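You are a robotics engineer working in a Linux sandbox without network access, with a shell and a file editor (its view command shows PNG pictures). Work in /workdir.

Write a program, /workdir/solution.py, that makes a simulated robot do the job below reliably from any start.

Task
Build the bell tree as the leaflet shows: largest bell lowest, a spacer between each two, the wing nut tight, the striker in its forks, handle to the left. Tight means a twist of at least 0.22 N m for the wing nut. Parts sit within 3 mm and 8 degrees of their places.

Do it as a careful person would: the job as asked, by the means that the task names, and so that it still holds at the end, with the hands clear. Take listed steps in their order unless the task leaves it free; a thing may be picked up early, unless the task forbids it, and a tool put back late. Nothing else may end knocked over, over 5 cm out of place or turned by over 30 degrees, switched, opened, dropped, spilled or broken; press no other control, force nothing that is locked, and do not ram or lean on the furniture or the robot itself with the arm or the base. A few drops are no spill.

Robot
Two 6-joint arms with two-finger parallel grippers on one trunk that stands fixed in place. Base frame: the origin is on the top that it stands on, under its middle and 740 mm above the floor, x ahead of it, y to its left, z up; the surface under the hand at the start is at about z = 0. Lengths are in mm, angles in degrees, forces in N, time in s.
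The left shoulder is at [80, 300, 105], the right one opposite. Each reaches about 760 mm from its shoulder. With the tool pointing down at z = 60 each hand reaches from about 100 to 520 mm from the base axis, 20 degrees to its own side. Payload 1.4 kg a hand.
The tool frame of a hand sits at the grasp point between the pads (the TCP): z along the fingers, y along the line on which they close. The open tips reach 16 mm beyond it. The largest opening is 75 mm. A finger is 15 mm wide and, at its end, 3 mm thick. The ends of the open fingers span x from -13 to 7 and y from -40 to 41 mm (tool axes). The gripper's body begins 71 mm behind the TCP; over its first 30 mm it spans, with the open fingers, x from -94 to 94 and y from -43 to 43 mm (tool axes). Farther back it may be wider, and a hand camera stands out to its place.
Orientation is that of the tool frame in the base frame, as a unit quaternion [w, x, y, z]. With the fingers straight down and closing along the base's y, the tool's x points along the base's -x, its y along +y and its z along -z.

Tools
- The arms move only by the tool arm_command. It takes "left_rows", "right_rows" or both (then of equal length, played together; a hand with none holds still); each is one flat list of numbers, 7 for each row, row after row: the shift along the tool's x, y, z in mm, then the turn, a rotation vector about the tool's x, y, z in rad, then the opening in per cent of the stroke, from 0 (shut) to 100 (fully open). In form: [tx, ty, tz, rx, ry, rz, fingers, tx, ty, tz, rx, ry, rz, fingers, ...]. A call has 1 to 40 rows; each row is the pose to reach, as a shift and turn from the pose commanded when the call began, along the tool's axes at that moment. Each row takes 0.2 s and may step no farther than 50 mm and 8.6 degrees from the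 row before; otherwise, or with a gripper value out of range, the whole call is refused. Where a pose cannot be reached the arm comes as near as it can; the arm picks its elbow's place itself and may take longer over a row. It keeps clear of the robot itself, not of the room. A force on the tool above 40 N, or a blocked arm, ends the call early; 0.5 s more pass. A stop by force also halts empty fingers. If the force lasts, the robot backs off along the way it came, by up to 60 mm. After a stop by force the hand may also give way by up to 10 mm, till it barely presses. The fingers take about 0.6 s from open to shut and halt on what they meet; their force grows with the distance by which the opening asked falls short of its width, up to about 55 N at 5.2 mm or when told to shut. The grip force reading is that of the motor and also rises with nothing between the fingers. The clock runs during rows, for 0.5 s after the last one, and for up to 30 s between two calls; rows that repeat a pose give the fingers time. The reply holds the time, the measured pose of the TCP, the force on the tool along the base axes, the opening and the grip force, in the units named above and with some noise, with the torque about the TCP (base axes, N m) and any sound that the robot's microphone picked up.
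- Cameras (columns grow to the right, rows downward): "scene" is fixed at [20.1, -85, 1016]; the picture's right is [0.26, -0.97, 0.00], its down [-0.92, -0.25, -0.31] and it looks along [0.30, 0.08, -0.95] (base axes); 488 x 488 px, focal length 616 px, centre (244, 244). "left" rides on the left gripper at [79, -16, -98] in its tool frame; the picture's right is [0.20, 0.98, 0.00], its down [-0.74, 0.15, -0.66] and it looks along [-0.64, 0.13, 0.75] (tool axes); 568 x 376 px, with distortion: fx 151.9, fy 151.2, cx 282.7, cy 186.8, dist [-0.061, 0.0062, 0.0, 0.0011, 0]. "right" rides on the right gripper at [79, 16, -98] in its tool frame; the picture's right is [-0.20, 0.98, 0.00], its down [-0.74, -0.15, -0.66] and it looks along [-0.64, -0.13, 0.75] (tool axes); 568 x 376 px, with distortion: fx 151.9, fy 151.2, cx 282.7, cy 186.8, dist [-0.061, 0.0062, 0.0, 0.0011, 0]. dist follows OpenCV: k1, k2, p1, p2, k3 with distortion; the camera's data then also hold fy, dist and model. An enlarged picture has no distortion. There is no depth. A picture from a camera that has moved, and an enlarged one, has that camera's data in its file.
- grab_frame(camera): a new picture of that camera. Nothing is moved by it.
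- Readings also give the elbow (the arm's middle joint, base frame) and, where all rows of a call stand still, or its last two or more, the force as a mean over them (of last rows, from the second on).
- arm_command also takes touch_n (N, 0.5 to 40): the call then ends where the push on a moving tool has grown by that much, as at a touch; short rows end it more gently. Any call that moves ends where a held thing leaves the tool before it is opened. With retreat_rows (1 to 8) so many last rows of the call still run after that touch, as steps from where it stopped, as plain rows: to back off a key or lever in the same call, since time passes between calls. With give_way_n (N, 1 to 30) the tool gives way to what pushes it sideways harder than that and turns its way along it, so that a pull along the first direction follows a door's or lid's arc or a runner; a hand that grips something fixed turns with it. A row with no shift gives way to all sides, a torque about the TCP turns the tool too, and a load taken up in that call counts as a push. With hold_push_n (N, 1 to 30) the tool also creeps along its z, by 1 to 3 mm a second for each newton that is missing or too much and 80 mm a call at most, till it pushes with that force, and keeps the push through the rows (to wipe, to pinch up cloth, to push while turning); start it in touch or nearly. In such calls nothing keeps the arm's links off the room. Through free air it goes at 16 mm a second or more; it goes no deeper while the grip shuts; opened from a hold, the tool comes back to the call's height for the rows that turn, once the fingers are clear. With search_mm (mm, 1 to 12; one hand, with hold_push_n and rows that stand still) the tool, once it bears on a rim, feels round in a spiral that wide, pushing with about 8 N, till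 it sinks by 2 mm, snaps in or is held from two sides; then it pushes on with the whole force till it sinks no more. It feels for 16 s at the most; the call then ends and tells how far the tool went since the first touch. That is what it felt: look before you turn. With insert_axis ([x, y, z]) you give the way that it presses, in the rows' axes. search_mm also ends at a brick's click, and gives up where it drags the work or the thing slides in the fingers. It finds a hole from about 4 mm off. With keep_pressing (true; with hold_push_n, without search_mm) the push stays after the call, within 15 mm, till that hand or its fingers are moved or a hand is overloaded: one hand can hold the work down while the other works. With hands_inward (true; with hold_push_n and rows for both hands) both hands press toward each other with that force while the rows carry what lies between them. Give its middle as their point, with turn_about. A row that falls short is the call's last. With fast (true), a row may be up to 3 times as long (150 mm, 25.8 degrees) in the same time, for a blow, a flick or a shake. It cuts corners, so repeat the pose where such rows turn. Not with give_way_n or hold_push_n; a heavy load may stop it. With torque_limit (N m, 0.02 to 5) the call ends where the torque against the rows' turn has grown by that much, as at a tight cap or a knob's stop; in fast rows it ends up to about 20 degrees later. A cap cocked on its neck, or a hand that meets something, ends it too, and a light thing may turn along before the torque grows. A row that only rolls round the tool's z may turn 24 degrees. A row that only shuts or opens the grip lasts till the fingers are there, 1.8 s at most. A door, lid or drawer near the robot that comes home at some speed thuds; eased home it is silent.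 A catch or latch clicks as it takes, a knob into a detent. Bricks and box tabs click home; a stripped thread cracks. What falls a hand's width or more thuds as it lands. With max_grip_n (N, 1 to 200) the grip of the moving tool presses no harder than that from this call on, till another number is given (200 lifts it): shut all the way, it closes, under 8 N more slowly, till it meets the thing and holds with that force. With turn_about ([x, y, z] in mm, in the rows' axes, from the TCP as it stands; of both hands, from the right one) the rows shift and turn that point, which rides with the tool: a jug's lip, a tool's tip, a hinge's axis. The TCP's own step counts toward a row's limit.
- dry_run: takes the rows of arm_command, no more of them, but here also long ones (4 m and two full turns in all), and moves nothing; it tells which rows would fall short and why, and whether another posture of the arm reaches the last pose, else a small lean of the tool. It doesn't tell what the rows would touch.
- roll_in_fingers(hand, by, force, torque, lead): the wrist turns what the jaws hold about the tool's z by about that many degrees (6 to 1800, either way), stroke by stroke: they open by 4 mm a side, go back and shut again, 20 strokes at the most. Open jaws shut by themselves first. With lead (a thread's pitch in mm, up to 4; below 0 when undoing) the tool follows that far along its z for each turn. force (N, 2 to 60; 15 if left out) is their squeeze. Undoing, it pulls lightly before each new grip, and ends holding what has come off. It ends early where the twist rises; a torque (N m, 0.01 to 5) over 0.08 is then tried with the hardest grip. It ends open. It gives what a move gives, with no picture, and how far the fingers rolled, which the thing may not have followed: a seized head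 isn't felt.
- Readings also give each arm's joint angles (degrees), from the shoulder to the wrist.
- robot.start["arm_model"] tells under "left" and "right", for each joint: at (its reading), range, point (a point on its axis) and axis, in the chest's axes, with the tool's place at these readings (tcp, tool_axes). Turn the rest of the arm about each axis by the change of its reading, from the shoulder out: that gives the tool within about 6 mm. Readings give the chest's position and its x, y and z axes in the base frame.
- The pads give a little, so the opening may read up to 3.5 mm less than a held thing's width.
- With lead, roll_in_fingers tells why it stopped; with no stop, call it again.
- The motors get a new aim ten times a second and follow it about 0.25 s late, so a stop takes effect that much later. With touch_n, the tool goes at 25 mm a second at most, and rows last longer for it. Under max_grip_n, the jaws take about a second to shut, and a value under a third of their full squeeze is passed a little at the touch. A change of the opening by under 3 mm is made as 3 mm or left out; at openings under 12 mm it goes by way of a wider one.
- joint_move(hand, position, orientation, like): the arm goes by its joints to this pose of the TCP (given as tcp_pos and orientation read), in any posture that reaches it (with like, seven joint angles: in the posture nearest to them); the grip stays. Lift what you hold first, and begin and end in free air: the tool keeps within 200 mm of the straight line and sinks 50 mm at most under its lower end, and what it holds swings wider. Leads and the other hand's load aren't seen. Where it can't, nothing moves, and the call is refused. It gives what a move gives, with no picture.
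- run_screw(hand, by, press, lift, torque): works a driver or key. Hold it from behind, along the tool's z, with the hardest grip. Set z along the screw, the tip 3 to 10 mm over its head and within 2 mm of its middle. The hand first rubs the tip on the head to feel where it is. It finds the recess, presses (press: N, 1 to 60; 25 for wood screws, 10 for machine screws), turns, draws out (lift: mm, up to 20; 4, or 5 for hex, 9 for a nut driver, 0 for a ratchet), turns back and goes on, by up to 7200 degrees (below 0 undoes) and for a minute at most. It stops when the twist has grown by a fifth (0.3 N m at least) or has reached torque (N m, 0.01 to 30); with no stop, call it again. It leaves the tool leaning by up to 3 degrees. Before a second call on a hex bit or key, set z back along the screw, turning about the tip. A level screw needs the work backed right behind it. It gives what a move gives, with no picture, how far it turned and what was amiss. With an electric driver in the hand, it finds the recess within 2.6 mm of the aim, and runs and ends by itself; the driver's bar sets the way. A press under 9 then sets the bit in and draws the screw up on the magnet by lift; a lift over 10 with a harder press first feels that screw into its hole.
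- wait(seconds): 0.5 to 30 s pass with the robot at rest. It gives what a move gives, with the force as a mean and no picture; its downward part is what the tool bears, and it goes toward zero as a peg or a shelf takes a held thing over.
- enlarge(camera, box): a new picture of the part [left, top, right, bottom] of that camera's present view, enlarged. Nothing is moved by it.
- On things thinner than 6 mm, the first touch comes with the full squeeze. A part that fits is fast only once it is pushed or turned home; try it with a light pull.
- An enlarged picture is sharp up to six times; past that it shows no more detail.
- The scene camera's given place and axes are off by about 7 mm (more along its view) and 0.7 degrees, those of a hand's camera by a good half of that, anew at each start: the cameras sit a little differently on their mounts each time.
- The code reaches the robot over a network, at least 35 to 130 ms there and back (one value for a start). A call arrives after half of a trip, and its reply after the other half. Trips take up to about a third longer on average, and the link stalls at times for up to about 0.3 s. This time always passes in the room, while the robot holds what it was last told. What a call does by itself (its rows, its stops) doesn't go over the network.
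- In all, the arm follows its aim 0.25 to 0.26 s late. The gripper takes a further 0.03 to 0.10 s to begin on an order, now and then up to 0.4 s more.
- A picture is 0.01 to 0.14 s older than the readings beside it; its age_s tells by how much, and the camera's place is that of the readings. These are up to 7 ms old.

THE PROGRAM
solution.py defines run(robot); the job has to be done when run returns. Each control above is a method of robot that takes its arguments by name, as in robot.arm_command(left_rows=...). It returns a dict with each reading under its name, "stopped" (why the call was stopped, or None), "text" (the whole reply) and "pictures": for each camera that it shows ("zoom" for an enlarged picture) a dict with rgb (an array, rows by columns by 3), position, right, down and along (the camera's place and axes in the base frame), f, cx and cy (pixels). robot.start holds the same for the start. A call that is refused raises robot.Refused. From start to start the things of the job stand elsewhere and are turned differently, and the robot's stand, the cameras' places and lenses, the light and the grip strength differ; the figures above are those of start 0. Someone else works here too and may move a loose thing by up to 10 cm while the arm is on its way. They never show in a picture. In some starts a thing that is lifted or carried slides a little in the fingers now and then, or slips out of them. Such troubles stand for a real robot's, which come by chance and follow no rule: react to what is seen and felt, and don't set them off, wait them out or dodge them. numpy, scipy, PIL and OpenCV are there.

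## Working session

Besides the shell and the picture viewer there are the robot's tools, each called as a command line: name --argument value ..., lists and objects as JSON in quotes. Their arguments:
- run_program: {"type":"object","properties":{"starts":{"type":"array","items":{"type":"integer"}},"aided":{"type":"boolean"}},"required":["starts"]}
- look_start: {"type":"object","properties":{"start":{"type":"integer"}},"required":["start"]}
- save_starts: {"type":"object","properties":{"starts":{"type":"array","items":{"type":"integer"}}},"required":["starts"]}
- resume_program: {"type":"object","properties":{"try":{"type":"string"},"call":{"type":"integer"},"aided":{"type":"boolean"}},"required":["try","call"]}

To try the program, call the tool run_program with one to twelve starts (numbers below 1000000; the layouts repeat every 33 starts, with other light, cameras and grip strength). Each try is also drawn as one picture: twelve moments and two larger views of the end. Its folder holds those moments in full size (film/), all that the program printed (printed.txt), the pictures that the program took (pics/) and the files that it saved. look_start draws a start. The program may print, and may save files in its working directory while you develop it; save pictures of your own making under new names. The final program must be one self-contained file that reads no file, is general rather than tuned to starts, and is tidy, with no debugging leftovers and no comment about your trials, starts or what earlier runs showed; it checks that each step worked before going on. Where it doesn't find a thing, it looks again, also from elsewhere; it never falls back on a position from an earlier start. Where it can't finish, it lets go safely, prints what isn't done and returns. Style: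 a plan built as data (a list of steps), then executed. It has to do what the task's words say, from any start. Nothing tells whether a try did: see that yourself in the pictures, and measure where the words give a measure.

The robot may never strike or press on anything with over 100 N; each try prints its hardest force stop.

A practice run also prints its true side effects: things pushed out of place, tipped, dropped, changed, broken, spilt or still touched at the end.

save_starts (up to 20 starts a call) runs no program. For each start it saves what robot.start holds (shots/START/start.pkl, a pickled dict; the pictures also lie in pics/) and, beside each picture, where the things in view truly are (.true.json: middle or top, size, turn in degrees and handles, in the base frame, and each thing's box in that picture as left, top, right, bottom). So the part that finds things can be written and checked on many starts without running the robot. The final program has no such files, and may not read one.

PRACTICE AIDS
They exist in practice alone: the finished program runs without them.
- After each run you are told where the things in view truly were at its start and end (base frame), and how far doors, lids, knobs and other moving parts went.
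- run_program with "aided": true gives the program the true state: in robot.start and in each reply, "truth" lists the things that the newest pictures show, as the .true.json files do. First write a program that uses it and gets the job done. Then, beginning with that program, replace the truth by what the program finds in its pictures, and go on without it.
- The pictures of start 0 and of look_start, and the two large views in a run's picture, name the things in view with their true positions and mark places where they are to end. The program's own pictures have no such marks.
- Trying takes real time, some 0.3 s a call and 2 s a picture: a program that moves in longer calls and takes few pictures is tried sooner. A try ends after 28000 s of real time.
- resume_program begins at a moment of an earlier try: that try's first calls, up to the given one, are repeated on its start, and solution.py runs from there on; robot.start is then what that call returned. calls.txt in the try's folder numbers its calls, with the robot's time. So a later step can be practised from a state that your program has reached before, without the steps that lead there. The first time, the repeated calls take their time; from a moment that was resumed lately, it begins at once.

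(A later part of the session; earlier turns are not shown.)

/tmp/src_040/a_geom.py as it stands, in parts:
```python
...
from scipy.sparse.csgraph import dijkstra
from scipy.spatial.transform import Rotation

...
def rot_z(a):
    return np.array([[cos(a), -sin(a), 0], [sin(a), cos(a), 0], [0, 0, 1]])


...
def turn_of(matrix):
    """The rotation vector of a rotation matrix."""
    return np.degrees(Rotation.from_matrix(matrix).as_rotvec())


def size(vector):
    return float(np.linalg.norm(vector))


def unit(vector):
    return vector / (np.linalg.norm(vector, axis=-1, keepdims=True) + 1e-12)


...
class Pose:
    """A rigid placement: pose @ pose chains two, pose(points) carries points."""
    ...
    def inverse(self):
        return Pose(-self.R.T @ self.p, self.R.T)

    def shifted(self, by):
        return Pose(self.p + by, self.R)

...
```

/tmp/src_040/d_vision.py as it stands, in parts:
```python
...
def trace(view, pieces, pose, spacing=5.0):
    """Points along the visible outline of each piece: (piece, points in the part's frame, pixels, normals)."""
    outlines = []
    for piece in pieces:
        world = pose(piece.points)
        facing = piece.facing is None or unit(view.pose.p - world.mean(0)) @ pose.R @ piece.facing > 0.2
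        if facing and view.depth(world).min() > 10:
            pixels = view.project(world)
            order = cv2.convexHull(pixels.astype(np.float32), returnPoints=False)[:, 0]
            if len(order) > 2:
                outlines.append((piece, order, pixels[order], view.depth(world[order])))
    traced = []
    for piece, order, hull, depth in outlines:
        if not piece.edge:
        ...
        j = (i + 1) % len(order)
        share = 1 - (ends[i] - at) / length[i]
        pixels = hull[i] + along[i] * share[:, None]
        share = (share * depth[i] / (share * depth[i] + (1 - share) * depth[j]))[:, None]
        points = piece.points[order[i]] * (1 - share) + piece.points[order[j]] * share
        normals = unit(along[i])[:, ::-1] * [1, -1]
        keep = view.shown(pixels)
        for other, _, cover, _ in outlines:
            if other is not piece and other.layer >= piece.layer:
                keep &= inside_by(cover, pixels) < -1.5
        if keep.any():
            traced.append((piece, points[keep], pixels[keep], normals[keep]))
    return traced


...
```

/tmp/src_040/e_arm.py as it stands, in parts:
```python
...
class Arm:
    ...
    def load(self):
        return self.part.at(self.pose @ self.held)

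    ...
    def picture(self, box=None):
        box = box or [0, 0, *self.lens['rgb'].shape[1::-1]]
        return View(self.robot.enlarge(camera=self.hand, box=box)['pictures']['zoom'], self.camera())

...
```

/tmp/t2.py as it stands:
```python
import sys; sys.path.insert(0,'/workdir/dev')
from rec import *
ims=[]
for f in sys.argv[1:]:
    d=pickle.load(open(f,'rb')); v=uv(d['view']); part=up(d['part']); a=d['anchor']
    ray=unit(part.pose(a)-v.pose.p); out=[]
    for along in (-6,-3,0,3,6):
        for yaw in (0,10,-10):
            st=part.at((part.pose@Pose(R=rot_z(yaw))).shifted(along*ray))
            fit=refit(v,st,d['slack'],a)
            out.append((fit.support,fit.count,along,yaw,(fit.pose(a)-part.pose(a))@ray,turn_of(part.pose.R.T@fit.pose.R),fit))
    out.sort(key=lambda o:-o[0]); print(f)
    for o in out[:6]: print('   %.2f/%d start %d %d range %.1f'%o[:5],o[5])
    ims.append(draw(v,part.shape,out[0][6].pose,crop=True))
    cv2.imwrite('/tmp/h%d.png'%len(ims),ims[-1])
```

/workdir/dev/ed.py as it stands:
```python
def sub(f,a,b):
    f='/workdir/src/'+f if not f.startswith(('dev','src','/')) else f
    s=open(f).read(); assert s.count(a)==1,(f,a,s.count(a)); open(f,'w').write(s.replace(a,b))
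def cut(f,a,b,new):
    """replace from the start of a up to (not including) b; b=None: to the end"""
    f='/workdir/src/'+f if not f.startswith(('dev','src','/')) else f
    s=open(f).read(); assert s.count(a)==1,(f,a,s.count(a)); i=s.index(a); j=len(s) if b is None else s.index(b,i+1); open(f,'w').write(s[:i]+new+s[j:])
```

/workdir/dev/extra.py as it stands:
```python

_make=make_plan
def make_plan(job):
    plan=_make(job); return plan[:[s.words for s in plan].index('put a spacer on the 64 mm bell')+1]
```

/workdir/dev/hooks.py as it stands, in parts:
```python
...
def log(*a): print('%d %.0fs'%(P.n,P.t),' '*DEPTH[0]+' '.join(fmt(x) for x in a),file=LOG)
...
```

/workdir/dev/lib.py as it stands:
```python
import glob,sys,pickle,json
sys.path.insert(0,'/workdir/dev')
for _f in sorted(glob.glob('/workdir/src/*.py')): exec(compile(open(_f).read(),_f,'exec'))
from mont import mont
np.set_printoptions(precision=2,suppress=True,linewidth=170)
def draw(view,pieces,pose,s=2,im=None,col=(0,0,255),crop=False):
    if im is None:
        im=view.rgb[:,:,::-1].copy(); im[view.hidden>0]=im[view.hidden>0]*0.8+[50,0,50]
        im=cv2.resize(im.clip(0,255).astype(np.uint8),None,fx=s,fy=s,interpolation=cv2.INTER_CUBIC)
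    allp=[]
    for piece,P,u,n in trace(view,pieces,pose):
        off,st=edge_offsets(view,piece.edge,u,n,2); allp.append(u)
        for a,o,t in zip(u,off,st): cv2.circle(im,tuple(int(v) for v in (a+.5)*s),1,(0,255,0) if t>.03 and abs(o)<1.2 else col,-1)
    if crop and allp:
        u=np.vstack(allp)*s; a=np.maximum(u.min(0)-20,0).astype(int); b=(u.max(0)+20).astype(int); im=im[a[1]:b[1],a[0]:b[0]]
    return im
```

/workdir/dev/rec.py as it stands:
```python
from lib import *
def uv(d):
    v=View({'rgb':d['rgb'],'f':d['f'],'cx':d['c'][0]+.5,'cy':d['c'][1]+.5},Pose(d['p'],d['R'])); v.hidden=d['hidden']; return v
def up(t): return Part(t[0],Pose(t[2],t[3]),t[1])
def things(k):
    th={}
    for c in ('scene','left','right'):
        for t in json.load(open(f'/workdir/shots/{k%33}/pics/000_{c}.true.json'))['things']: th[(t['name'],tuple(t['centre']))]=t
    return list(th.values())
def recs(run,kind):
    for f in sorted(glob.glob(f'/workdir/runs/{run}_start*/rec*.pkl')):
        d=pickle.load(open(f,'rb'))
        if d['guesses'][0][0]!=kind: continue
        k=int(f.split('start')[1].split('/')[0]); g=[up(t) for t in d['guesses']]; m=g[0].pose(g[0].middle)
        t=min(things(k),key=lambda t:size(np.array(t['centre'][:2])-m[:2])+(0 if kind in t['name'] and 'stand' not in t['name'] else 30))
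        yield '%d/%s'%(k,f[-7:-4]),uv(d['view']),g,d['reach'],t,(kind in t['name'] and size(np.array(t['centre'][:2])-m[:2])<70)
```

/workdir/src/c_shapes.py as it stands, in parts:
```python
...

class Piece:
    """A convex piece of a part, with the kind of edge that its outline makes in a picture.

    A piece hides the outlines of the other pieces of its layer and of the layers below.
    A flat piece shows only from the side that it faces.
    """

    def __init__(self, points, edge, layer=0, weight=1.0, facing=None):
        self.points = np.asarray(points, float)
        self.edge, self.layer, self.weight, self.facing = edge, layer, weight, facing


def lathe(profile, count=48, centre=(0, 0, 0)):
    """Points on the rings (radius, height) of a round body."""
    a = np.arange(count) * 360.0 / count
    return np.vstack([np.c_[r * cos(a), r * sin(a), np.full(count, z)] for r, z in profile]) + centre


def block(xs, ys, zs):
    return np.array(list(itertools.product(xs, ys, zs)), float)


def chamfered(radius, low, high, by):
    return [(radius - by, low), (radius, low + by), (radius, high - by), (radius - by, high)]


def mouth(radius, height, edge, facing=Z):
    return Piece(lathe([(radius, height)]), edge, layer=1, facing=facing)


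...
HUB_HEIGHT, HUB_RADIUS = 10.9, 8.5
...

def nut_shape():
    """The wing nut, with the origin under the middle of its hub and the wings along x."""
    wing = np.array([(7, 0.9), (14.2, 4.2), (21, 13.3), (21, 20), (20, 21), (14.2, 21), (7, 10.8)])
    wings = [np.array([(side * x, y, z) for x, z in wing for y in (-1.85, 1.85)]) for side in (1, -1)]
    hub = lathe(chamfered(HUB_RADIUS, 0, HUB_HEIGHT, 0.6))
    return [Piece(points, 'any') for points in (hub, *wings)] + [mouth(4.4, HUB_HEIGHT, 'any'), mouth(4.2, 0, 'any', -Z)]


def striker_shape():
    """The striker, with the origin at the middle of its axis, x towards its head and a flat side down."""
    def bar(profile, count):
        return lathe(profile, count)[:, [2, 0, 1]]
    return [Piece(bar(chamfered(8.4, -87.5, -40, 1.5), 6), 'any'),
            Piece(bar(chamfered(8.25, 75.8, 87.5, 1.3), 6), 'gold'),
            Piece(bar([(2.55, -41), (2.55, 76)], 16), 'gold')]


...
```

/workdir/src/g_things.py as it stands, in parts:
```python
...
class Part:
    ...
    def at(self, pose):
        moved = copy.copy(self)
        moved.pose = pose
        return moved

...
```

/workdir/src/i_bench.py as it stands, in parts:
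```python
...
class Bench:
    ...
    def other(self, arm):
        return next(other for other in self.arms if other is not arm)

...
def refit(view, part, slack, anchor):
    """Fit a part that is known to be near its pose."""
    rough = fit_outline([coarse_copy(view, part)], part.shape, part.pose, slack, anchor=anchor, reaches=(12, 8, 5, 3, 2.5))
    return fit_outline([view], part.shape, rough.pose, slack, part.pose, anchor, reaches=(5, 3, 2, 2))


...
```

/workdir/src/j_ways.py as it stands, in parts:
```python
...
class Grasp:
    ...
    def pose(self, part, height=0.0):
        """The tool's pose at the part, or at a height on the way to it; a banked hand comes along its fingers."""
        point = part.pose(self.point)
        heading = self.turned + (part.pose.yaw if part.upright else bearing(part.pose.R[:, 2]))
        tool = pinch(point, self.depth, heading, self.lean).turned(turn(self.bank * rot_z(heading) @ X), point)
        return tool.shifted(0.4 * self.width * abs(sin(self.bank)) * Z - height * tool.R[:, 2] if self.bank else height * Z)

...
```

```bash
cd /workdir && cat > /tmp/nutdata.py <<'E'
import sys,re; sys.path.insert(0,'/workdir/dev')
from rec import *
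rows=[]
for run in ('040','041','042','044','049','051'):
    for f in sorted(glob.glob(f'/workdir/runs/{run}_start*/log.txt')):
        k=int(f.split('start')[1].split('/')[0]); dirn=f[:-7]
        th=[t for t in things(k) if t['name']=='wing nut']
        for g in sorted(glob.glob(dirn+'rec*.pkl')):
            d=pickle.load(open(g,'rb'))
            if d['guesses'][0][0]!='nut': continue
            p=up(d['guesses'][0]); m=p.pose(p.middle)
            near=bool(th) and size(np.array(th[0]['centre'][:2])-m[:2])<30
            rows.append(dict(file=g,k=k,near=near,truth=th[0] if th else None,known=d['reach']==16,old=d['out'],dist=size(m-d['view']['p'])))
pickle.dump(rows,open('/tmp/nutrows.pkl','wb'))
import collections
print(collections.Counter((r['near'],r['known'],r['old'] is not None,r['truth'] and r['truth']['centre'][2]) for r in rows))
E
python3 /tmp/nutdata.py; sed -n 1,75p src/h_find.py
```

```text
Counter({(False, False, False, 9.0): 95, (True, False, True, 11.0): 52, (True, True, True, 11.0): 28, (False, False, False, 11.0): 24, (True, False, True, 9.0): 23, (True, False, False, 9.0): 19, (True, True, False, 11.0): 15, (True, True, True, 9.0): 11, (True, True, False, 9.0): 9, (False, True, True, 9.0): 6, (False, True, True, 11.0): 4, (True, False, False, 11.0): 1, (False, True, False, 9.0): 1, (False, False, True, 9.0): 1, (False, True, False, 11.0): 1, (False, False, True, 11.0): 1})


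# ---------------------------------------------------------------- finding things in a wide picture

def hide_robot(view, arms, within=np.inf):
    """Leave out of a view what the robot covers, as far as it is within some depth."""
    ball = unit(block(*[(-1, 0, 1)] * 3))
    bodies = [lathe([(55, 0), (55, 60)], 12), lathe([(30, 0), (30, 400)], 8)]
    for arm in arms:
        foot = arm_base(arm.hand)
        joints = [foot, *arm_chain(arm.hand, arm.q + arm.errors[:6])[0]]
        bodies += [block((-38, 38), (-102, 102), (-105, -102)) + foot, lathe([(37, -105), (37, 0)], 12, foot)]
        bodies += [np.vstack([a + 42 * ball, b + 42 * ball]) for a, b in zip(joints, joints[1:])]
        bodies += [arm.pose(body) for body in gripper_bodies(arm.opening)]
    for body in bodies:
        if -40 < view.depth(body).min() < within:
            view.hide(body)
    return view


def surfaces(view):
    """Which pixels show the table, which something golden or red, and which stand out from what is around them."""
    rgb = cv2.GaussianBlur(view.rgb, (0, 0), 0.7) + 8
    logs = np.log(rgb)
    blue, green, light = logs[..., 2] - logs[..., 0], logs[..., 1] - logs[..., 0], np.log(rgb.mean(2))
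    rays = view.rays(np.stack(np.meshgrid(*map(np.arange, view.shape[::-1])), -1))
    below = (rays[..., 2] < np.percentile(rays[..., 2], 40)) & (view.hidden == 0)
    bluest = below & (blue >= np.percentile(blue[below], 60))
    local = light - cv2.medianBlur(np.uint8(light * 45), 25) / 45
    blue, green, light = (image - np.median(image[bluest]) for image in (blue, green, light))
    red = (green < -0.55) & (green < 0.62 * blue)
    return {'table': (blue > -0.2) & (light > -1.1), 'red': red, 'gold': (blue < -1.0) & ~red,
            'steel': (blue < -0.2) & (blue > -0.9) & (light > -0.8), 'pale': light > -0.3,
            'speck': np.abs(local) > 0.17}


def table_points(view):
    """Points near the camera at which it shows the bare table."""
    points = block(*[np.arange(-375, 376, 25)] * 2, [0]) + view.pose.p * [1, 1, 0]
    pixels, table = view.project(points), cv2.erode(np.float32(surfaces(view)['table']), np.ones((15, 15)))
    return points[view.shown(pixels) & (view.depth(points) > 30) & (sample(table, pixels[None])[0] > 0.9)]


def search(probes, xs, ys, yaws):
    """The pose on the table at which groups of points meet the most evidence, and its score.

    A probe is (points, weight, [(view, evidence)]); evidence runs from -1 to 1.
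    """
    def scores(places, yaw):
        total = 0
        for points, weight, pictures in probes:
            world = np.float32(places[:, None] + points @ rot_z(yaw).T)
            found = sum(sample(evidence, view.project(world)) for view, evidence in pictures)
            total = total + weight * np.clip(found, -1, 1).mean(1)
        return total

    for _ in range(2):
        places = block(xs, ys, [0])
        table = np.array([scores(places, yaw) for yaw in yaws])
        i, j = np.unravel_index(table.argmax(), table.shape)
        pose = Pose(places[j], rot_z(yaws[i]))
        xs, ys, yaws = (best + (values[1] - values[0]) * np.linspace(-1.2, 1.2, 9)
                        for best, values in zip((*pose.p[:2], pose.yaw), (xs, ys, yaws)))
    return pose, table.max()


def evidence(view, values):
    """A blurred picture of evidence, which is 0 where the view shows nothing."""
    image = cv2.GaussianBlur(np.float32(values), (0, 0), 1.5) * (view.hidden == 0)
    image[[0, -1]] = image[:, [0, -1]] = 0
    return view, image


def guess_stand(view):
    """The stand's pose, but for half a turn, or None."""
```

```bash
cd /workdir && cp -r src /tmp/src_051 && cat > /tmp/e3.py <<'E'
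import sys; sys.path.insert(0,'dev')
from ed import *
f='src/c_shapes.py'
cut(f,"class Piece:","def lathe(",'''class Piece:
    """A convex piece of a part, with the kind of edge that its outline makes in a picture.

    A piece hides the outlines of the other pieces of its layer and of the layers below.
    A flat piece hides nothing, and shows only from the side that it faces.
    """

    def __init__(self, points, edge, layer=0, weight=1.0, facing=None):
        self.points = np.asarray(points, float)
        self.edge, self.layer, self.weight, self.facing = edge, layer, weight, facing


class Body(Piece):
    """A piece that hides just what lies behind it."""

    def __init__(self, points, edge):
        super().__init__(points, edge)
        self.faces = np.unique(ConvexHull(self.points).equations.round(5), axis=0) + [0, 0, 0, 0.25]

    def covers(self, eye, points):
        start, end = self.faces @ [*eye, 1], points @ self.faces[:, :3].T + self.faces[:, 3]
        share = start / (start - end + 1e-9)
        enters = np.where(start > 0, np.where(end > 0, np.inf, share), 0).max(1)
        return enters < np.where((start <= 0) & (end > 0), share, 1).min(1)


''')
cut(f,"def nut_shape():","def striker_shape(",'''def nut_shape():
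    """The wing nut, with the origin under the middle of its hub and the wings along x."""
    def wing(side, corners, faces):
        return np.array([(side * x, 1.85 * y, z) for x, z in corners for y in faces])

    outline = [(7, 0.9), (14.2, 4.2), (21, 13.3), (21, 20), (20, 21), (14.2, 21), (7, 10.8)]
    pieces = [Body(lathe(chamfered(HUB_RADIUS, 0, HUB_HEIGHT, 0.6)), 'any')]
    pieces += [Body(wing(side, outline, (-1, 1)), 'any') for side in (1, -1)]
    for side in (1, -1):
        pieces.append(Piece(wing(side, outline[-2:], (-1, 1)), 'any', 1, facing=unit([-side, 0, 0.7])))
        pieces += [Piece(wing(side, outline, [y]), 'any', 1, facing=y * Y) for y in (1, -1)]
    return pieces + [mouth(HUB_RADIUS, HUB_HEIGHT - 0.5, 'any'), mouth(4.4, HUB_HEIGHT, 'any'), mouth(4.2, 0, 'any', -Z)]


''')
f='src/d_vision.py'
sub(f,"""            if other is not piece and other.layer >= piece.layer:
""","""            if isinstance(other, Body):
                keep &= ~other.covers(pose.inverse()(view.pose.p), points)
            elif other is not piece and other.layer >= piece.layer and other.facing is None:
""")
E
python3 /tmp/e3.py; grep -n "^import\|^from" src/a_geom.py; sed -i 's/^from scipy.spatial.transform import Rotation/from scipy.spatial import ConvexHull\nfrom scipy.spatial.transform import Rotation/' src/a_geom.py; python3 /tmp/t2.py runs/051_start143/refit{0550,0552,0562,0565,0656,0774}.pkl && python3 dev/mont.py /tmp/m.png 3 1 /tmp/h[1-6].png
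```

```text
1:import collections
2:import contextlib
3:import copy
4:import itertools
6:import cv2
7:import numpy as np
8:from scipy.optimize import least_squares
9:from scipy.sparse.csgraph import dijkstra
10:from scipy.spatial.transform import Rotation
runs/051_start143/refit0550.pkl
   0.89/205 start -6 0 range -3.0 [ 0.42  0.29 -1.68]
   0.88/203 start -6 -10 range -3.0 [ 0.42  0.26 -1.69]
   0.88/203 start 0 -10 range -3.0 [ 0.4   0.27 -1.69]
   0.88/203 start 6 -10 range -2.9 [ 0.41  0.25 -1.7 ]
   0.87/202 start -3 -10 range -3.0 [ 0.4   0.27 -1.69]
   0.87/202 start 3 -10 range -2.9 [ 0.41  0.25 -1.7 ]
runs/051_start143/refit0552.pkl
   0.81/179 start 0 -10 range -0.9 [ 1.2   0.37 -5.09]
   0.81/178 start 3 -10 range -0.9 [ 1.21  0.37 -5.1 ]
   0.80/176 start -6 -10 range -1.3 [ 1.26  0.31 -5.05]
   0.80/176 start 6 -10 range -0.7 [ 1.21  0.37 -5.11]
   0.79/174 start -3 0 range -0.9 [ 1.2   0.39 -5.07]
   0.79/174 start -3 -10 range -1.0 [ 1.26  0.35 -5.09]
runs/051_start143/refit0562.pkl
   0.82/174 start 0 -10 range -6.4 [ 2.07 -1.25 -6.67]
   0.81/173 start -6 -10 range -8.2 [ 2.11 -0.03 -6.59]
   0.80/171 start -3 -10 range -8.0 [ 2.08  0.01 -6.6 ]
   0.66/137 start 3 -10 range -2.8 [ 0.32  0.95 -6.56]
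   0.58/94 start -3 0 range -0.7 [ 0.16 -1.01 -0.3 ]
   0.58/121 start 6 -10 range 0.2 [ 0.56  3.05 -6.75]
runs/051_start143/refit0565.pkl
   0.78/167 start -6 -10 range -8.1 [ 1.76  0.24 -6.84]
   0.78/167 start -3 -10 range -7.9 [ 1.75  0.07 -6.84]
   0.78/164 start 0 -10 range -7.7 [ 1.77 -0.05 -6.84]
   0.75/156 start 3 -10 range -4.1 [ 1.28  0.85 -6.85]
   0.66/137 start 6 -10 range -1.1 [ 0.41  2.38 -6.8 ]
   0.55/91 start -3 0 range -5.1 [-1.57 -0.45  0.02]
runs/051_start143/refit0656.pkl
   0.83/200 start -3 -10 range -7.4 [ 2.04 -0.28 -7.96]
   0.82/201 start -6 -10 range -7.5 [ 2.05 -0.31 -7.96]
   0.82/199 start 0 -10 range -7.3 [ 2.02 -0.26 -7.96]
   0.74/177 start 3 -10 range -4.1 [ 1.92  0.42 -8.2 ]
   0.65/156 start 6 -10 range 0.5 [ 2.13  3.85 -8.29]
   0.57/95 start -6 0 range -8.0 [-1.5  -0.7   0.33]
runs/051_start143/refit0774.pkl
   0.87/206 start -6 -10 range -8.2 [  2.05   0.28 -10.02]
   0.87/206 start -3 -10 range -8.1 [  2.06   0.28 -10.02]
   0.84/200 start 0 -10 range -8.0 [  2.07   0.27 -10.03]
   0.77/182 start 3 -10 range -5.2 [ 1.58  1.78 -9.88]
   0.71/162 start 6 -10 range -1.6 [  1.34   2.73 -10.2 ]
   0.58/97 start -6 0 range -7.7 [-0.31 -0.47 -1.12]
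```

View /tmp/m.png

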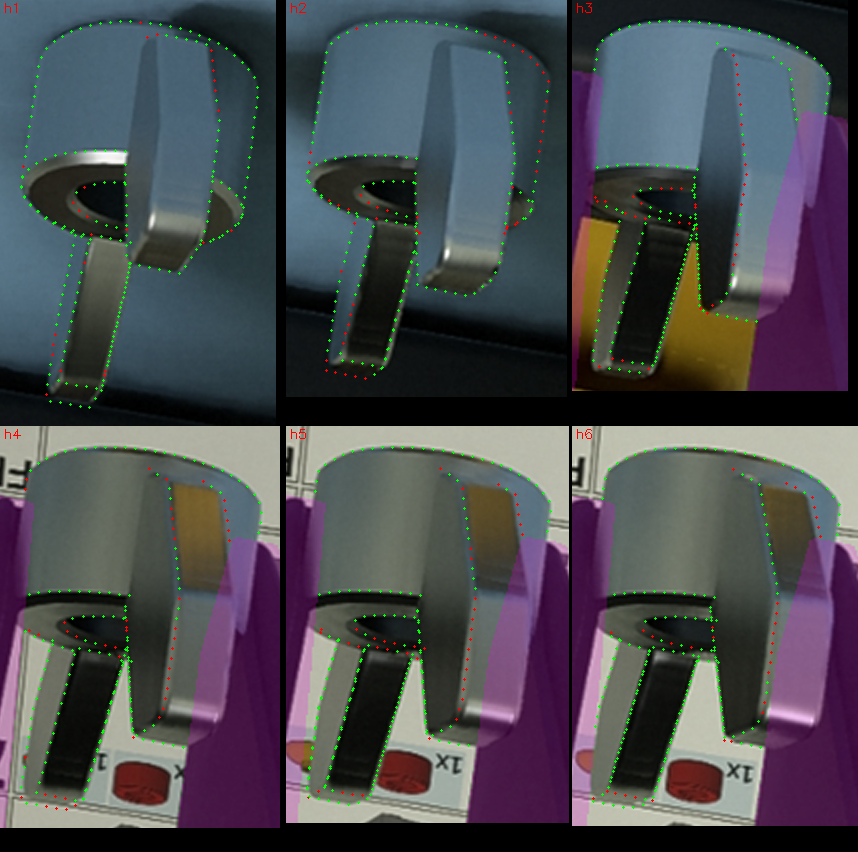

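```bash
cd /workdir && sed -i 's/@ pose.R @ piece.facing > 0.2/@ pose.R @ piece.facing > 0.12/' src/d_vision.py && cat > /tmp/t3.py <<'E'
import sys; sys.path.insert(0,'/workdir/dev')
from rec import *
import time
def multi(v,part,slack,a):
    best=max((refit(v,part.at(part.pose@Pose(R=rot_z(y))),slack,a) for y in (0,7,-7,14,-14)),key=lambda f:f.support)
    ray=unit(part.pose(a)-v.pose.p)
    return max([best]+[refit(v,part.at(best.pose.shifted(d*ray)),slack,a) for d in (-3,0,3)],key=lambda f:f.support)
S=pickle.load(open('/tmp/nutset.pkl','rb')); good=[]
t=time.time()
for run,seq in S:
    if run[-12:-8].strip('/_') not in ('049','051','042'): continue
    out=[]
    for k,val in seq:
        if k=='take': out.append('|')
        if k!='refit': continue
        f='%s/refit%04d.pkl'%(run,val)
        d=pickle.load(open(f,'rb')); v=uv(d['view']); part=up(d['part']); a=d['anchor']
        fit=multi(v,part,d['slack'],a); ray=unit(part.pose(a)-v.pose.p)
        out.append('%.2f %+.1f %+.0f;'%(fit.support,(fit.pose(a)-part.pose(a))@ray,turn_of(part.pose.R.T@fit.pose.R)[2]))
        good.append((f,fit.pose.p,fit.pose.R,fit.support))
    print(run[-12:],' '.join(out),[v for k,v in seq if k=='feel'][-1:])
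print(time.time()-t,len(good)); pickle.dump(good,open('/tmp/nutgood.pkl','wb'))
E
timeout 560 python3 /tmp/t3.py
```

```text
/042_start37 | 0.86 +0.6 -0; 0.84 -0.3 -0; 0.91 -3.2 -12; | 0.87 +0.7 -1; 0.82 -0.5 -0; 0.83 +0.5 -0; 0.87 -1.3 -0; [[0.1, -0.1, 173.2]]
/042_start54 | 0.86 +3.0 +6; 0.80 -0.4 +1; 0.86 +3.4 +2; 0.88 +0.1 +0; [[1.2, -1.4, 174.1]]
/042_start58 | 0.90 -2.7 -1; 0.91 -6.1 -1; 0.86 +1.0 -18; 0.81 +1.0 -19; []
/042_start59 | 0.80 +1.4 -0; 0.70 +1.8 +0; 0.87 -9.3 +0; 0.89 -8.1 +0; 0.91 -5.8 +2; [[4.2, -0.1, 172.8]]
/042_start60 | 0.87 -0.1 +0; 0.86 +0.7 +1; 0.82 +1.7 +18; | 0.84 -3.5 +0; 0.76 -1.3 +0; 0.83 +0.5 +0; 0.82 +0.1 -0; [[3.4, -0.8, 174.3]]
/042_start67 | 0.95 +1.9 -8; 0.90 +0.3 -9; 0.79 +2.0 +15; 0.91 -1.3 +15; 0.09 -1.9 -14; []
049_start139 | 0.88 -3.0 -1; 0.88 -2.2 -1; 0.81 +0.0 +2; 0.86 -0.2 -0; 0.86 -0.5 -0; [[1.3, -0.9, 172.7]]
049_start140 | | 0.83 -0.8 -1; 0.81 -0.8 +2; 0.83 -2.6 -1; 0.82 -1.0 -1; [[-0.2, 0.7, 173.4]]
049_start141 | | | | 0.81 -1.0 +1; 0.84 -0.0 -1; 0.91 +0.0 +0; 0.91 -0.1 +0; [[0.4, -0.2, 172.4]]
049_start142 | 0.77 +0.5 -0; 0.82 -0.3 +4; 0.80 +1.8 +5; 0.92 -0.3 +4; [[0.3, 1.3, 172.4]]
049_start144 | 0.86 -0.7 -1; 0.83 -1.6 +1; 0.82 +2.5 -4; 0.85 +1.0 -4; [[-0.6, 0.4, 173.0]]
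049_start146 | 0.81 -0.1 +2; 0.82 +0.1 +5; 0.68 +2.3 +6; 0.79 +1.1 +8; [[-0.5, 0.9, 173.1]]
049_start147 | 0.87 -0.8 +0; 0.81 -1.7 -1; 0.79 -0.8 -0; | 0.84 -1.2 -0; 0.78 -0.4 +4; 0.75 +0.7 +5; 0.88 +0.1 +5; [[0.4, 1.5, 174.1]]
049_start148 | | 0.79 +0.8 +1; 0.73 +0.8 -4; 0.85 -0.7 -0; 0.81 +0.3 +0; [[-0.6, -0.8, 173.0]]
049_start149 | 0.82 -0.8 +0; 0.81 -0.8 -0; 0.86 +0.7 +3; 0.78 -0.4 +2; [[0.8, -1.0, 173.0]]
049_start150 | 0.77 -2.5 -1; 0.76 +0.8 -1; 0.74 -1.6 +1; 0.89 -0.6 +0; [[0.3, 1.3, 173.8]]
049_start151 | 0.80 -2.7 +0; 0.82 -0.7 -0; 0.83 +0.3 -3; 0.86 -1.4 -3; [[-0.8, 0.5, 173.7]]
051_start136 | 0.90 -0.1 +0; 0.89 -0.6 +0; 0.87 -1.0 -8; | | 0.82 -1.0 -1; 0.83 +1.1 +4; 0.75 -0.6 -0; 0.80 +0.1 -0; [[-2.4, 0.4, 174.4]]
051_start143 | 0.85 -3.0 -1; 0.80 -0.6 -5; 0.83 -6.6 -7; 0.81 -7.7 -7; 0.83 -7.6 -8; 0.87 -8.2 -10; 0.87 -8.5 -12; 0.48 +0.2 -14; 0.49 -1.6 -14; [[-4.0, -0.5, 174.2]]
051_start152 | 0.84 -3.1 -0; 0.76 -1.6 -0; 0.81 +0.8 -3; 0.83 -1.0 -4; [[-0.8, 0.4, 173.0]]
051_start154 | | | | 0.75 +1.7 -0; 0.72 +0.6 -4; 0.74 +1.7 -5; 0.83 -0.7 -5; [[0.8, 0.2, 173.9]]
051_start155 | 0.81 -1.1 -1; 0.84 -0.7 -4; 0.82 -1.2 -9; 0.86 -1.2 -9; [[0.5, 0.5, 172.8]]
051_start156 | 0.78 -0.6 +1; 0.76 +1.7 -3; 0.77 +5.2 -6; 0.80 +0.7 -6; [[-0.5, 0.0, 172.5]]
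051_start160 | 0.80 +0.9 +3; 0.78 +3.0 +4; 0.83 -1.1 -0; 0.77 -1.9 -1; [[2.3, -1.4, 173.4]]
051_start161 | 0.76 +2.1 +3; 0.76 +1.5 +3; 0.86 -0.6 +0; 0.88 +0.2 -0; 0.76 -0.6 -1; [[-1.0, -0.2, 173.1]]
051_start162 | 0.84 +0.4 -1; 0.84 -4.7 +0; 0.92 -1.3 +0; | | 0.68 -2.1 -0; 0.86 -1.9 -0; 0.70 +2.0 +0; 0.76 +1.5 -2; [[0.4, 0.3, 173.5]]
051_start164 | | | | | 0.79 +0.9 -3; 0.81 +0.4 -5; 0.80 +0.5 -6; 0.85 +1.1 -6; [[-1.7, 0.3, 173.6]]
82.05508375167847 132
```

```bash
cd /workdir; wc -l src/*.py; cat dev/build.sh; diff -r /tmp/src_051 src | head -300
```

```text
   114 src/a_geom.py
    52 src/b_kin.py
   153 src/c_shapes.py
   226 src/d_vision.py
   260 src/e_arm.py
   145 src/f_plan.py
   114 src/g_things.py
   166 src/h_find.py
   419 src/i_bench.py
   253 src/j_ways.py
   450 src/k_job.py
    47 src/z_run.py
  2399 total
#!/bin/bash
# build.sh [final]: concatenate the sources into solution.py
cd /workdir
python3 - "$1" <<'P'
import glob,sys,re
s='\n\n\n'.join(open(f).read().strip('\n') for f in sorted(glob.glob('src/*.py')))+'\n'
if sys.argv[1]!='final':
    s=s.replace('= Job(robot)','= new_job(robot)')
    s+='\n\n# ==== development hooks\nimport sys, time, pickle, os\nnp.set_printoptions(precision=1, suppress=True, linewidth=200)\n'+open('dev/hooks.py').read().replace("exec(open('/workdir/dev/watch.py').read())",open('dev/watch.py').read())
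if sys.argv[1]=='x': s+=open('dev/extra.py').read()
open('solution.py','w').write(s); compile(s,'solution.py','exec'); print(s.count('\n'),'lines')
P
diff -r /tmp/src_051/a_geom.py src/a_geom.py
9a10
> from scipy.spatial import ConvexHull
diff -r /tmp/src_051/c_shapes.py src/c_shapes.py
7c7
<     A flat piece shows only from the side that it faces.
---
>     A flat piece hides nothing, and shows only from the side that it faces.
14a15,28
> class Body(Piece):
>     """A piece that hides just what lies behind it."""
> 
>     def __init__(self, points, edge):
>         super().__init__(points, edge)
>         self.faces = np.unique(ConvexHull(self.points).equations.round(5), axis=0) + [0, 0, 0, 0.25]
> 
>     def covers(self, eye, points):
>         start, end = self.faces @ [*eye, 1], points @ self.faces[:, :3].T + self.faces[:, 3]
>         share = start / (start - end + 1e-9)
>         enters = np.where(start > 0, np.where(end > 0, np.inf, share), 0).max(1)
>         return enters < np.where((start <= 0) & (end > 0), share, 1).min(1)
> 
> 
64,67c78,87
<     wing = np.array([(7, 0.9), (14.2, 4.2), (21, 13.3), (21, 20), (20, 21), (14.2, 21), (7, 10.8)])
<     wings = [np.array([(side * x, y, z) for x, z in wing for y in (-1.85, 1.85)]) for side in (1, -1)]
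<     hub = lathe(chamfered(HUB_RADIUS, 0, HUB_HEIGHT, 0.6))
<     return [Piece(points, 'any') for points in (hub, *wings)] + [mouth(4.4, HUB_HEIGHT, 'any'), mouth(4.2, 0, 'any', -Z)]
---
>     def wing(side, corners, faces):
>         return np.array([(side * x, 1.85 * y, z) for x, z in corners for y in faces])
> 
>     outline = [(7, 0.9), (14.2, 4.2), (21, 13.3), (21, 20), (20, 21), (14.2, 21), (7, 10.8)]
>     pieces = [Body(lathe(chamfered(HUB_RADIUS, 0, HUB_HEIGHT, 0.6)), 'any')]
>     pieces += [Body(wing(side, outline, (-1, 1)), 'any') for side in (1, -1)]
>     for side in (1, -1):
>         pieces.append(Piece(wing(side, outline[-2:], (-1, 1)), 'any', 1, facing=unit([-side, 0, 0.7])))
>         pieces += [Piece(wing(side, outline, [y]), 'any', 1, facing=y * Y) for y in (1, -1)]
>     return pieces + [mouth(HUB_RADIUS, HUB_HEIGHT - 0.5, 'any'), mouth(4.4, HUB_HEIGHT, 'any'), mouth(4.2, 0, 'any', -Z)]
diff -r /tmp/src_051/d_vision.py src/d_vision.py
105c105
<         facing = piece.facing is None or unit(view.pose.p - world.mean(0)) @ pose.R @ piece.facing > 0.2
---
>         facing = piece.facing is None or unit(view.pose.p - world.mean(0)) @ pose.R @ piece.facing > 0.12
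129c129,131
<             if other is not piece and other.layer >= piece.layer:
---
>             if isinstance(other, Body):
>                 keep &= ~other.covers(pose.inverse()(view.pose.p), points)
>             elif other is not piece and other.layer >= piece.layer and other.facing is None:
```

```bash
cd /workdir; cat src/a_geom.py src/b_kin.py src/c_shapes.py
```

```text
import collections
import contextlib
import copy
import itertools

import cv2
import numpy as np
from scipy.optimize import least_squares
from scipy.sparse.csgraph import dijkstra
from scipy.spatial import ConvexHull
from scipy.spatial.transform import Rotation

# Lengths are in mm and angles in degrees.

# ---------------------------------------------------------------- geometry

X, Y, Z = np.eye(3)
DOWN = np.diag([-1.0, 1.0, -1.0])


def cos(angle):
    return np.cos(np.radians(angle))


def sin(angle):
    return np.sin(np.radians(angle))


def rot_x(a):
    return np.array([[1, 0, 0], [0, cos(a), -sin(a)], [0, sin(a), cos(a)]])


def rot_y(a):
    return np.array([[cos(a), 0, sin(a)], [0, 1, 0], [-sin(a), 0, cos(a)]])


def rot_z(a):
    return np.array([[cos(a), -sin(a), 0], [sin(a), cos(a), 0], [0, 0, 1]])


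def turn(vector):
    """The rotation matrix of a rotation vector."""
    return cv2.Rodrigues(np.radians(np.asarray(vector, float)))[0]


def turn_of(matrix):
    """The rotation vector of a rotation matrix."""
    return np.degrees(Rotation.from_matrix(matrix).as_rotvec())


def size(vector):
    return float(np.linalg.norm(vector))


def unit(vector):
    return vector / (np.linalg.norm(vector, axis=-1, keepdims=True) + 1e-12)


def angle_between(a, b):
    return float(np.degrees(np.arctan2(size(np.cross(a, b)), np.dot(a, b))))


def swing(a, b):
    """The least rotation that takes the direction a to the direction b."""
    return turn(unit(np.cross(a, b)) * angle_between(a, b))


def bearing(vector):
    return float(np.degrees(np.arctan2(vector[1], vector[0])))


def wrap(angle, period=360.0):
    return (angle + period / 2) % period - period / 2


def aim(heading, lean):
    """The tool's axes with the fingers leaning from straight down towards a heading."""
    return rot_z(heading) @ rot_y(-lean) @ DOWN


class Pose:
    """A rigid placement: pose @ pose chains two, pose(points) carries points."""

    def __init__(self, p=(0, 0, 0), R=None):
        self.p = np.array(p, float)
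        self.R = np.eye(3) if R is None else np.array(R, float)

    def __call__(self, points):
        return np.asarray(points, float) @ self.R.T + self.p

    def __matmul__(self, other):
        return Pose(self(other.p), self.R @ other.R)

    def inverse(self):
        return Pose(-self.R.T @ self.p, self.R.T)

    def shifted(self, by):
        return Pose(self.p + by, self.R)

    def turned(self, R, about):
        return Pose(R @ (self.p - about) + about, R @ self.R)

    def towards(self, other, share):
        return Pose(self.p + (other.p - self.p) * share, turn(turn_of(other.R @ self.R.T) * share) @ self.R)

    @property
    def yaw(self):
        return bearing(self.R[:, 0])

    @property
    def tilt(self):
        return angle_between(self.R[:, 2], Z)


# ---------------------------------------------------------------- the arms' kinematics

SIDE = {'left': 1.0, 'right': -1.0}
JOINT_LOW = np.array([-148.0, -88.0, 28.0, -88.0, 2.0, -118.0])
JOINT_HIGH = np.array([173.0, 118.0, 175.0, 88.0, 178.0, 118.0])
UPPER_ARM, FOREARM, WRIST_DROP = 264.0, np.array([245.0, 0.0, 60.0]), 74.0
WRIST_IN_TOOL = np.array([-44.0, 0.0, -166.3])
TIP = np.array([0.0, 0.0, 16.0])


def arm_base(hand):
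    return np.array([60.0, 300.0 * SIDE[hand], 105.0])


def arm_chain(hand, q):
    """The shoulder, the elbow, the wrist's first joint and the wrist's middle, and the tool's pose."""
    s = SIDE[hand]
    R = rot_z(-s * q[0])
    points = [arm_base(hand) + R @ (20 * X)]
    for angle, link in ((q[1], UPPER_ARM * Z), (q[2] - 90, FOREARM), (q[3] - 90, -WRIST_DROP * Z)):
        R = R @ rot_y(angle)
        points.append(points[-1] + R @ link)
    R = R @ rot_x(s * (q[4] - 90)) @ rot_z(s * q[5]) @ DOWN
    return points, Pose(points[-1] - R @ WRIST_IN_TOOL, R)


def tool_pose(hand, q):
    return arm_chain(hand, q)[1]


def joints_for(hand, pose):
    """The joint angles that give a tool pose, or None where it lies too far off."""
    s = SIDE[hand]
    wrist = pose(WRIST_IN_TOOL) - arm_base(hand)
    heading = bearing(wrist)
    M = rot_z(-heading) @ pose.R @ DOWN
    pitch, roll = bearing([M[2, 2], M[0, 2]]), bearing([M[1, 1], M[1, 0]])
    sideways = -np.degrees(np.arcsin(np.clip(M[1, 2], -1, 1)))
    reach = np.array([size(wrist[:2]) - 20 + WRIST_DROP * sin(pitch), wrist[2] + WRIST_DROP * cos(pitch)])
    bend = (UPPER_ARM ** 2 + size(reach) ** 2 - size(FOREARM) ** 2) / (2 * UPPER_ARM * size(reach))
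    if abs(bend) > 1:
        return None
    shoulder = 90 - bearing(reach) - np.degrees(np.arccos(bend))
    forearm = bearing(FOREARM[::2]) - bearing(reach - UPPER_ARM * np.array([sin(shoulder), cos(shoulder)]))
    return np.array([-s * heading, shoulder, forearm - shoulder + 90, pitch - forearm + 90, 90 + s * sideways, s * roll])


def joint_room(q):
    """How far the joints are from their nearest end."""
    return -99.0 if q is None else float(min((q - JOINT_LOW).min(), (JOINT_HIGH - q).min()))


# ---------------------------------------------------------------- the parts' shapes

class Piece:
    """A convex piece of a part, with the kind of edge that its outline makes in a picture.

    A piece hides the outlines of the other pieces of its layer and of the layers below.
    A flat piece hides nothing, and shows only from the side that it faces.
    """

    def __init__(self, points, edge, layer=0, weight=1.0, facing=None):
        self.points = np.asarray(points, float)
        self.edge, self.layer, self.weight, self.facing = edge, layer, weight, facing


class Body(Piece):
    """A piece that hides just what lies behind it."""

    def __init__(self, points, edge):
        super().__init__(points, edge)
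        self.faces = np.unique(ConvexHull(self.points).equations.round(5), axis=0) + [0, 0, 0, 0.25]

    def covers(self, eye, points):
        start, end = self.faces @ [*eye, 1], points @ self.faces[:, :3].T + self.faces[:, 3]
        share = start / (start - end + 1e-9)
        enters = np.where(start > 0, np.where(end > 0, np.inf, share), 0).max(1)
        return enters < np.where((start <= 0) & (end > 0), share, 1).min(1)


def lathe(profile, count=48, centre=(0, 0, 0)):
    """Points on the rings (radius, height) of a round body."""
    a = np.arange(count) * 360.0 / count
    return np.vstack([np.c_[r * cos(a), r * sin(a), np.full(count, z)] for r, z in profile]) + centre


def block(xs, ys, zs):
    return np.array(list(itertools.product(xs, ys, zs)), float)


def chamfered(radius, low, high, by):
    return [(radius - by, low), (radius, low + by), (radius, high - by), (radius - by, high)]


def mouth(radius, height, edge, facing=Z):
    return Piece(lathe([(radius, height)]), edge, layer=1, facing=facing)


BELL_WIDTHS = (96, 88, 80, 72, 64, 56)
BOSS_HEIGHT, BOSS_RADIUS, BELL_BORE_LENGTH, BORE_RADIUS = 9.0, 10.0, 11.0, 4.5
SPACER_HEIGHT, SPACER_RADIUS = 10.0, 9.5
HUB_HEIGHT, HUB_RADIUS = 10.9, 8.5
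PLATE, PLATE_FOOT, FLANGE_TOP = np.array([85.3, 68.5, 17.0]), 3.2, 21.0
ROD = np.array([0.0, 13.5, 0.0])
ROD_TOP, THREAD_FOOT, SLEEVE_TOP, PITCH = 178.0, 166.0, 50.0, 1.25
FORK_X, FORK_Y, FORK_FLOOR, FORK_TOP = 35.0, -52.5, 29.0, 39.0
# The nut stands, lies on its hub, or lies on its hub and on one or both of its wings.
NUT_RESTS = [np.eye(3), rot_x(90), rot_x(90) @ rot_z(17.5), rot_x(90) @ rot_z(-17.5), rot_x(123)]


def bell_height(width):
    return 11.0 + width / 4


def bell_shape(width):
    """A bell, with the origin at the middle of its rim."""
    top, t = bell_height(width), np.linspace(0, 85, 18)
    dome = np.c_[width / 2 * cos(t) ** 0.57, (top - BOSS_HEIGHT) * sin(t) ** 1.25]
    return [Piece(lathe(dome, 72), 'gold'),
            Piece(lathe(chamfered(BOSS_RADIUS, top - BOSS_HEIGHT - 1, top, 0.8)), 'gold'),
            mouth(BORE_RADIUS, top, 'dark')]


def spacer_shape():
    return [Piece(lathe(chamfered(SPACER_RADIUS, 0, SPACER_HEIGHT, 0.7)), 'red')]


def nut_shape():
    """The wing nut, with the origin under the middle of its hub and the wings along x."""
    def wing(side, corners, faces):
        return np.array([(side * x, 1.85 * y, z) for x, z in corners for y in faces])

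    outline = [(7, 0.9), (14.2, 4.2), (21, 13.3), (21, 20), (20, 21), (14.2, 21), (7, 10.8)]
    pieces = [Body(lathe(chamfered(HUB_RADIUS, 0, HUB_HEIGHT, 0.6)), 'any')]
    pieces += [Body(wing(side, outline, (-1, 1)), 'any') for side in (1, -1)]
    for side in (1, -1):
        pieces.append(Piece(wing(side, outline[-2:], (-1, 1)), 'any', 1, facing=unit([-side, 0, 0.7])))
        pieces += [Piece(wing(side, outline, [y]), 'any', 1, facing=y * Y) for y in (1, -1)]
    return pieces + [mouth(HUB_RADIUS, HUB_HEIGHT - 0.5, 'any'), mouth(4.4, HUB_HEIGHT, 'any'), mouth(4.2, 0, 'any', -Z)]


def striker_shape():
    """The striker, with the origin at the middle of its axis, x towards its head and a flat side down."""
    def bar(profile, count):
        return lathe(profile, count)[:, [2, 0, 1]]
    return [Piece(bar(chamfered(8.4, -87.5, -40, 1.5), 6), 'any'),
            Piece(bar(chamfered(8.25, 75.8, 87.5, 1.3), 6), 'gold'),
            Piece(bar([(2.55, -41), (2.55, 76)], 16), 'gold')]


def plate_points():
    ball = unit(np.vstack([lathe([(1, z) for z in (-1, -0.4, 0, 0.4, 1)], 16), Z, -Z]))
    corners = block((-1, 1), (-1, 1), (-1, 1))
    middle = Z * (PLATE[2] + PLATE_FOOT) / 2
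    return np.vstack([middle + corner * (PLATE - middle - 3) + 3 * ball[(ball * corner > -0.01).all(1)] for corner in corners])


def fork_pieces():
    pieces = []
    for x in (-FORK_X, FORK_X):
        xs = (x - 4, x + 4)
        pieces.append(block(xs, (FORK_Y - 9, FORK_Y + 9), (PLATE[2], FORK_FLOOR)))
        for s in (-1, 1):
            pieces.append(np.vstack([block(xs, (FORK_Y + 4 * s, FORK_Y + 9 * s), (FORK_FLOOR - 1, FORK_TOP - 3.5)),
                                     block(xs, (FORK_Y + 6.5 * s, FORK_Y + 9 * s), (FORK_TOP,))]))
    return [Piece(points, 'bright', layer=1, weight=0.5) for points in pieces]


def rod_piece(low):
    return Piece(lathe([(4, low), (4, ROD_TOP - 1.3), (2.7, ROD_TOP)], 48, ROD), 'any', layer=20)


def stand_shape(covered=SLEEVE_TOP):
    return [Piece(plate_points(), 'grey'), *fork_pieces(),
            Piece(lathe([(18, FLANGE_TOP)], 72, ROD), 'bright', layer=1),
            Piece(lathe([(9, FLANGE_TOP), (9, SLEEVE_TOP)], 48, ROD), 'any', layer=2, weight=0.5),
            rod_piece(covered)]


# ---------------------------------------------------------------- the gripper's shape

def finger_section(opening, side, z, thickness=None):
    """The corners of a cut through a finger, in the tool's frame."""
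    back, face = 16.0 - z, opening / 2 + 0.2
    return block((5.0, -6.1 - 0.89 * back), (side * face, side * (face + (thickness or 2.75 + 0.18 * back))), (z,))


def finger_tips(opening):
    pieces = []
    for side in (1, -1):
        cuts = [finger_section(opening, side, z) for z in (16, -3, -1, -30)]
        pieces += [Piece(np.vstack(cuts[:2]), 'dark'), Piece(np.vstack(cuts[2:]), None)]
    return pieces


def gripper_bodies(opening):
    """Convex bodies that together cover the gripper as its own camera sees it."""
    bodies = [block((-92, 8), (-64, 64), (-69, -105)), lathe([(34, -100), (34, -200)], 16, (-44, 0, 0))]
    for side in (1, -1):
        knee = finger_section(opening, side, -7)
        bodies.append(np.vstack([finger_section(opening, side, 16), knee]))
        bodies.append(np.vstack([knee, finger_section(opening, side, -55, 28), finger_section(opening, side, -72, 27)]))
    return bodies
```

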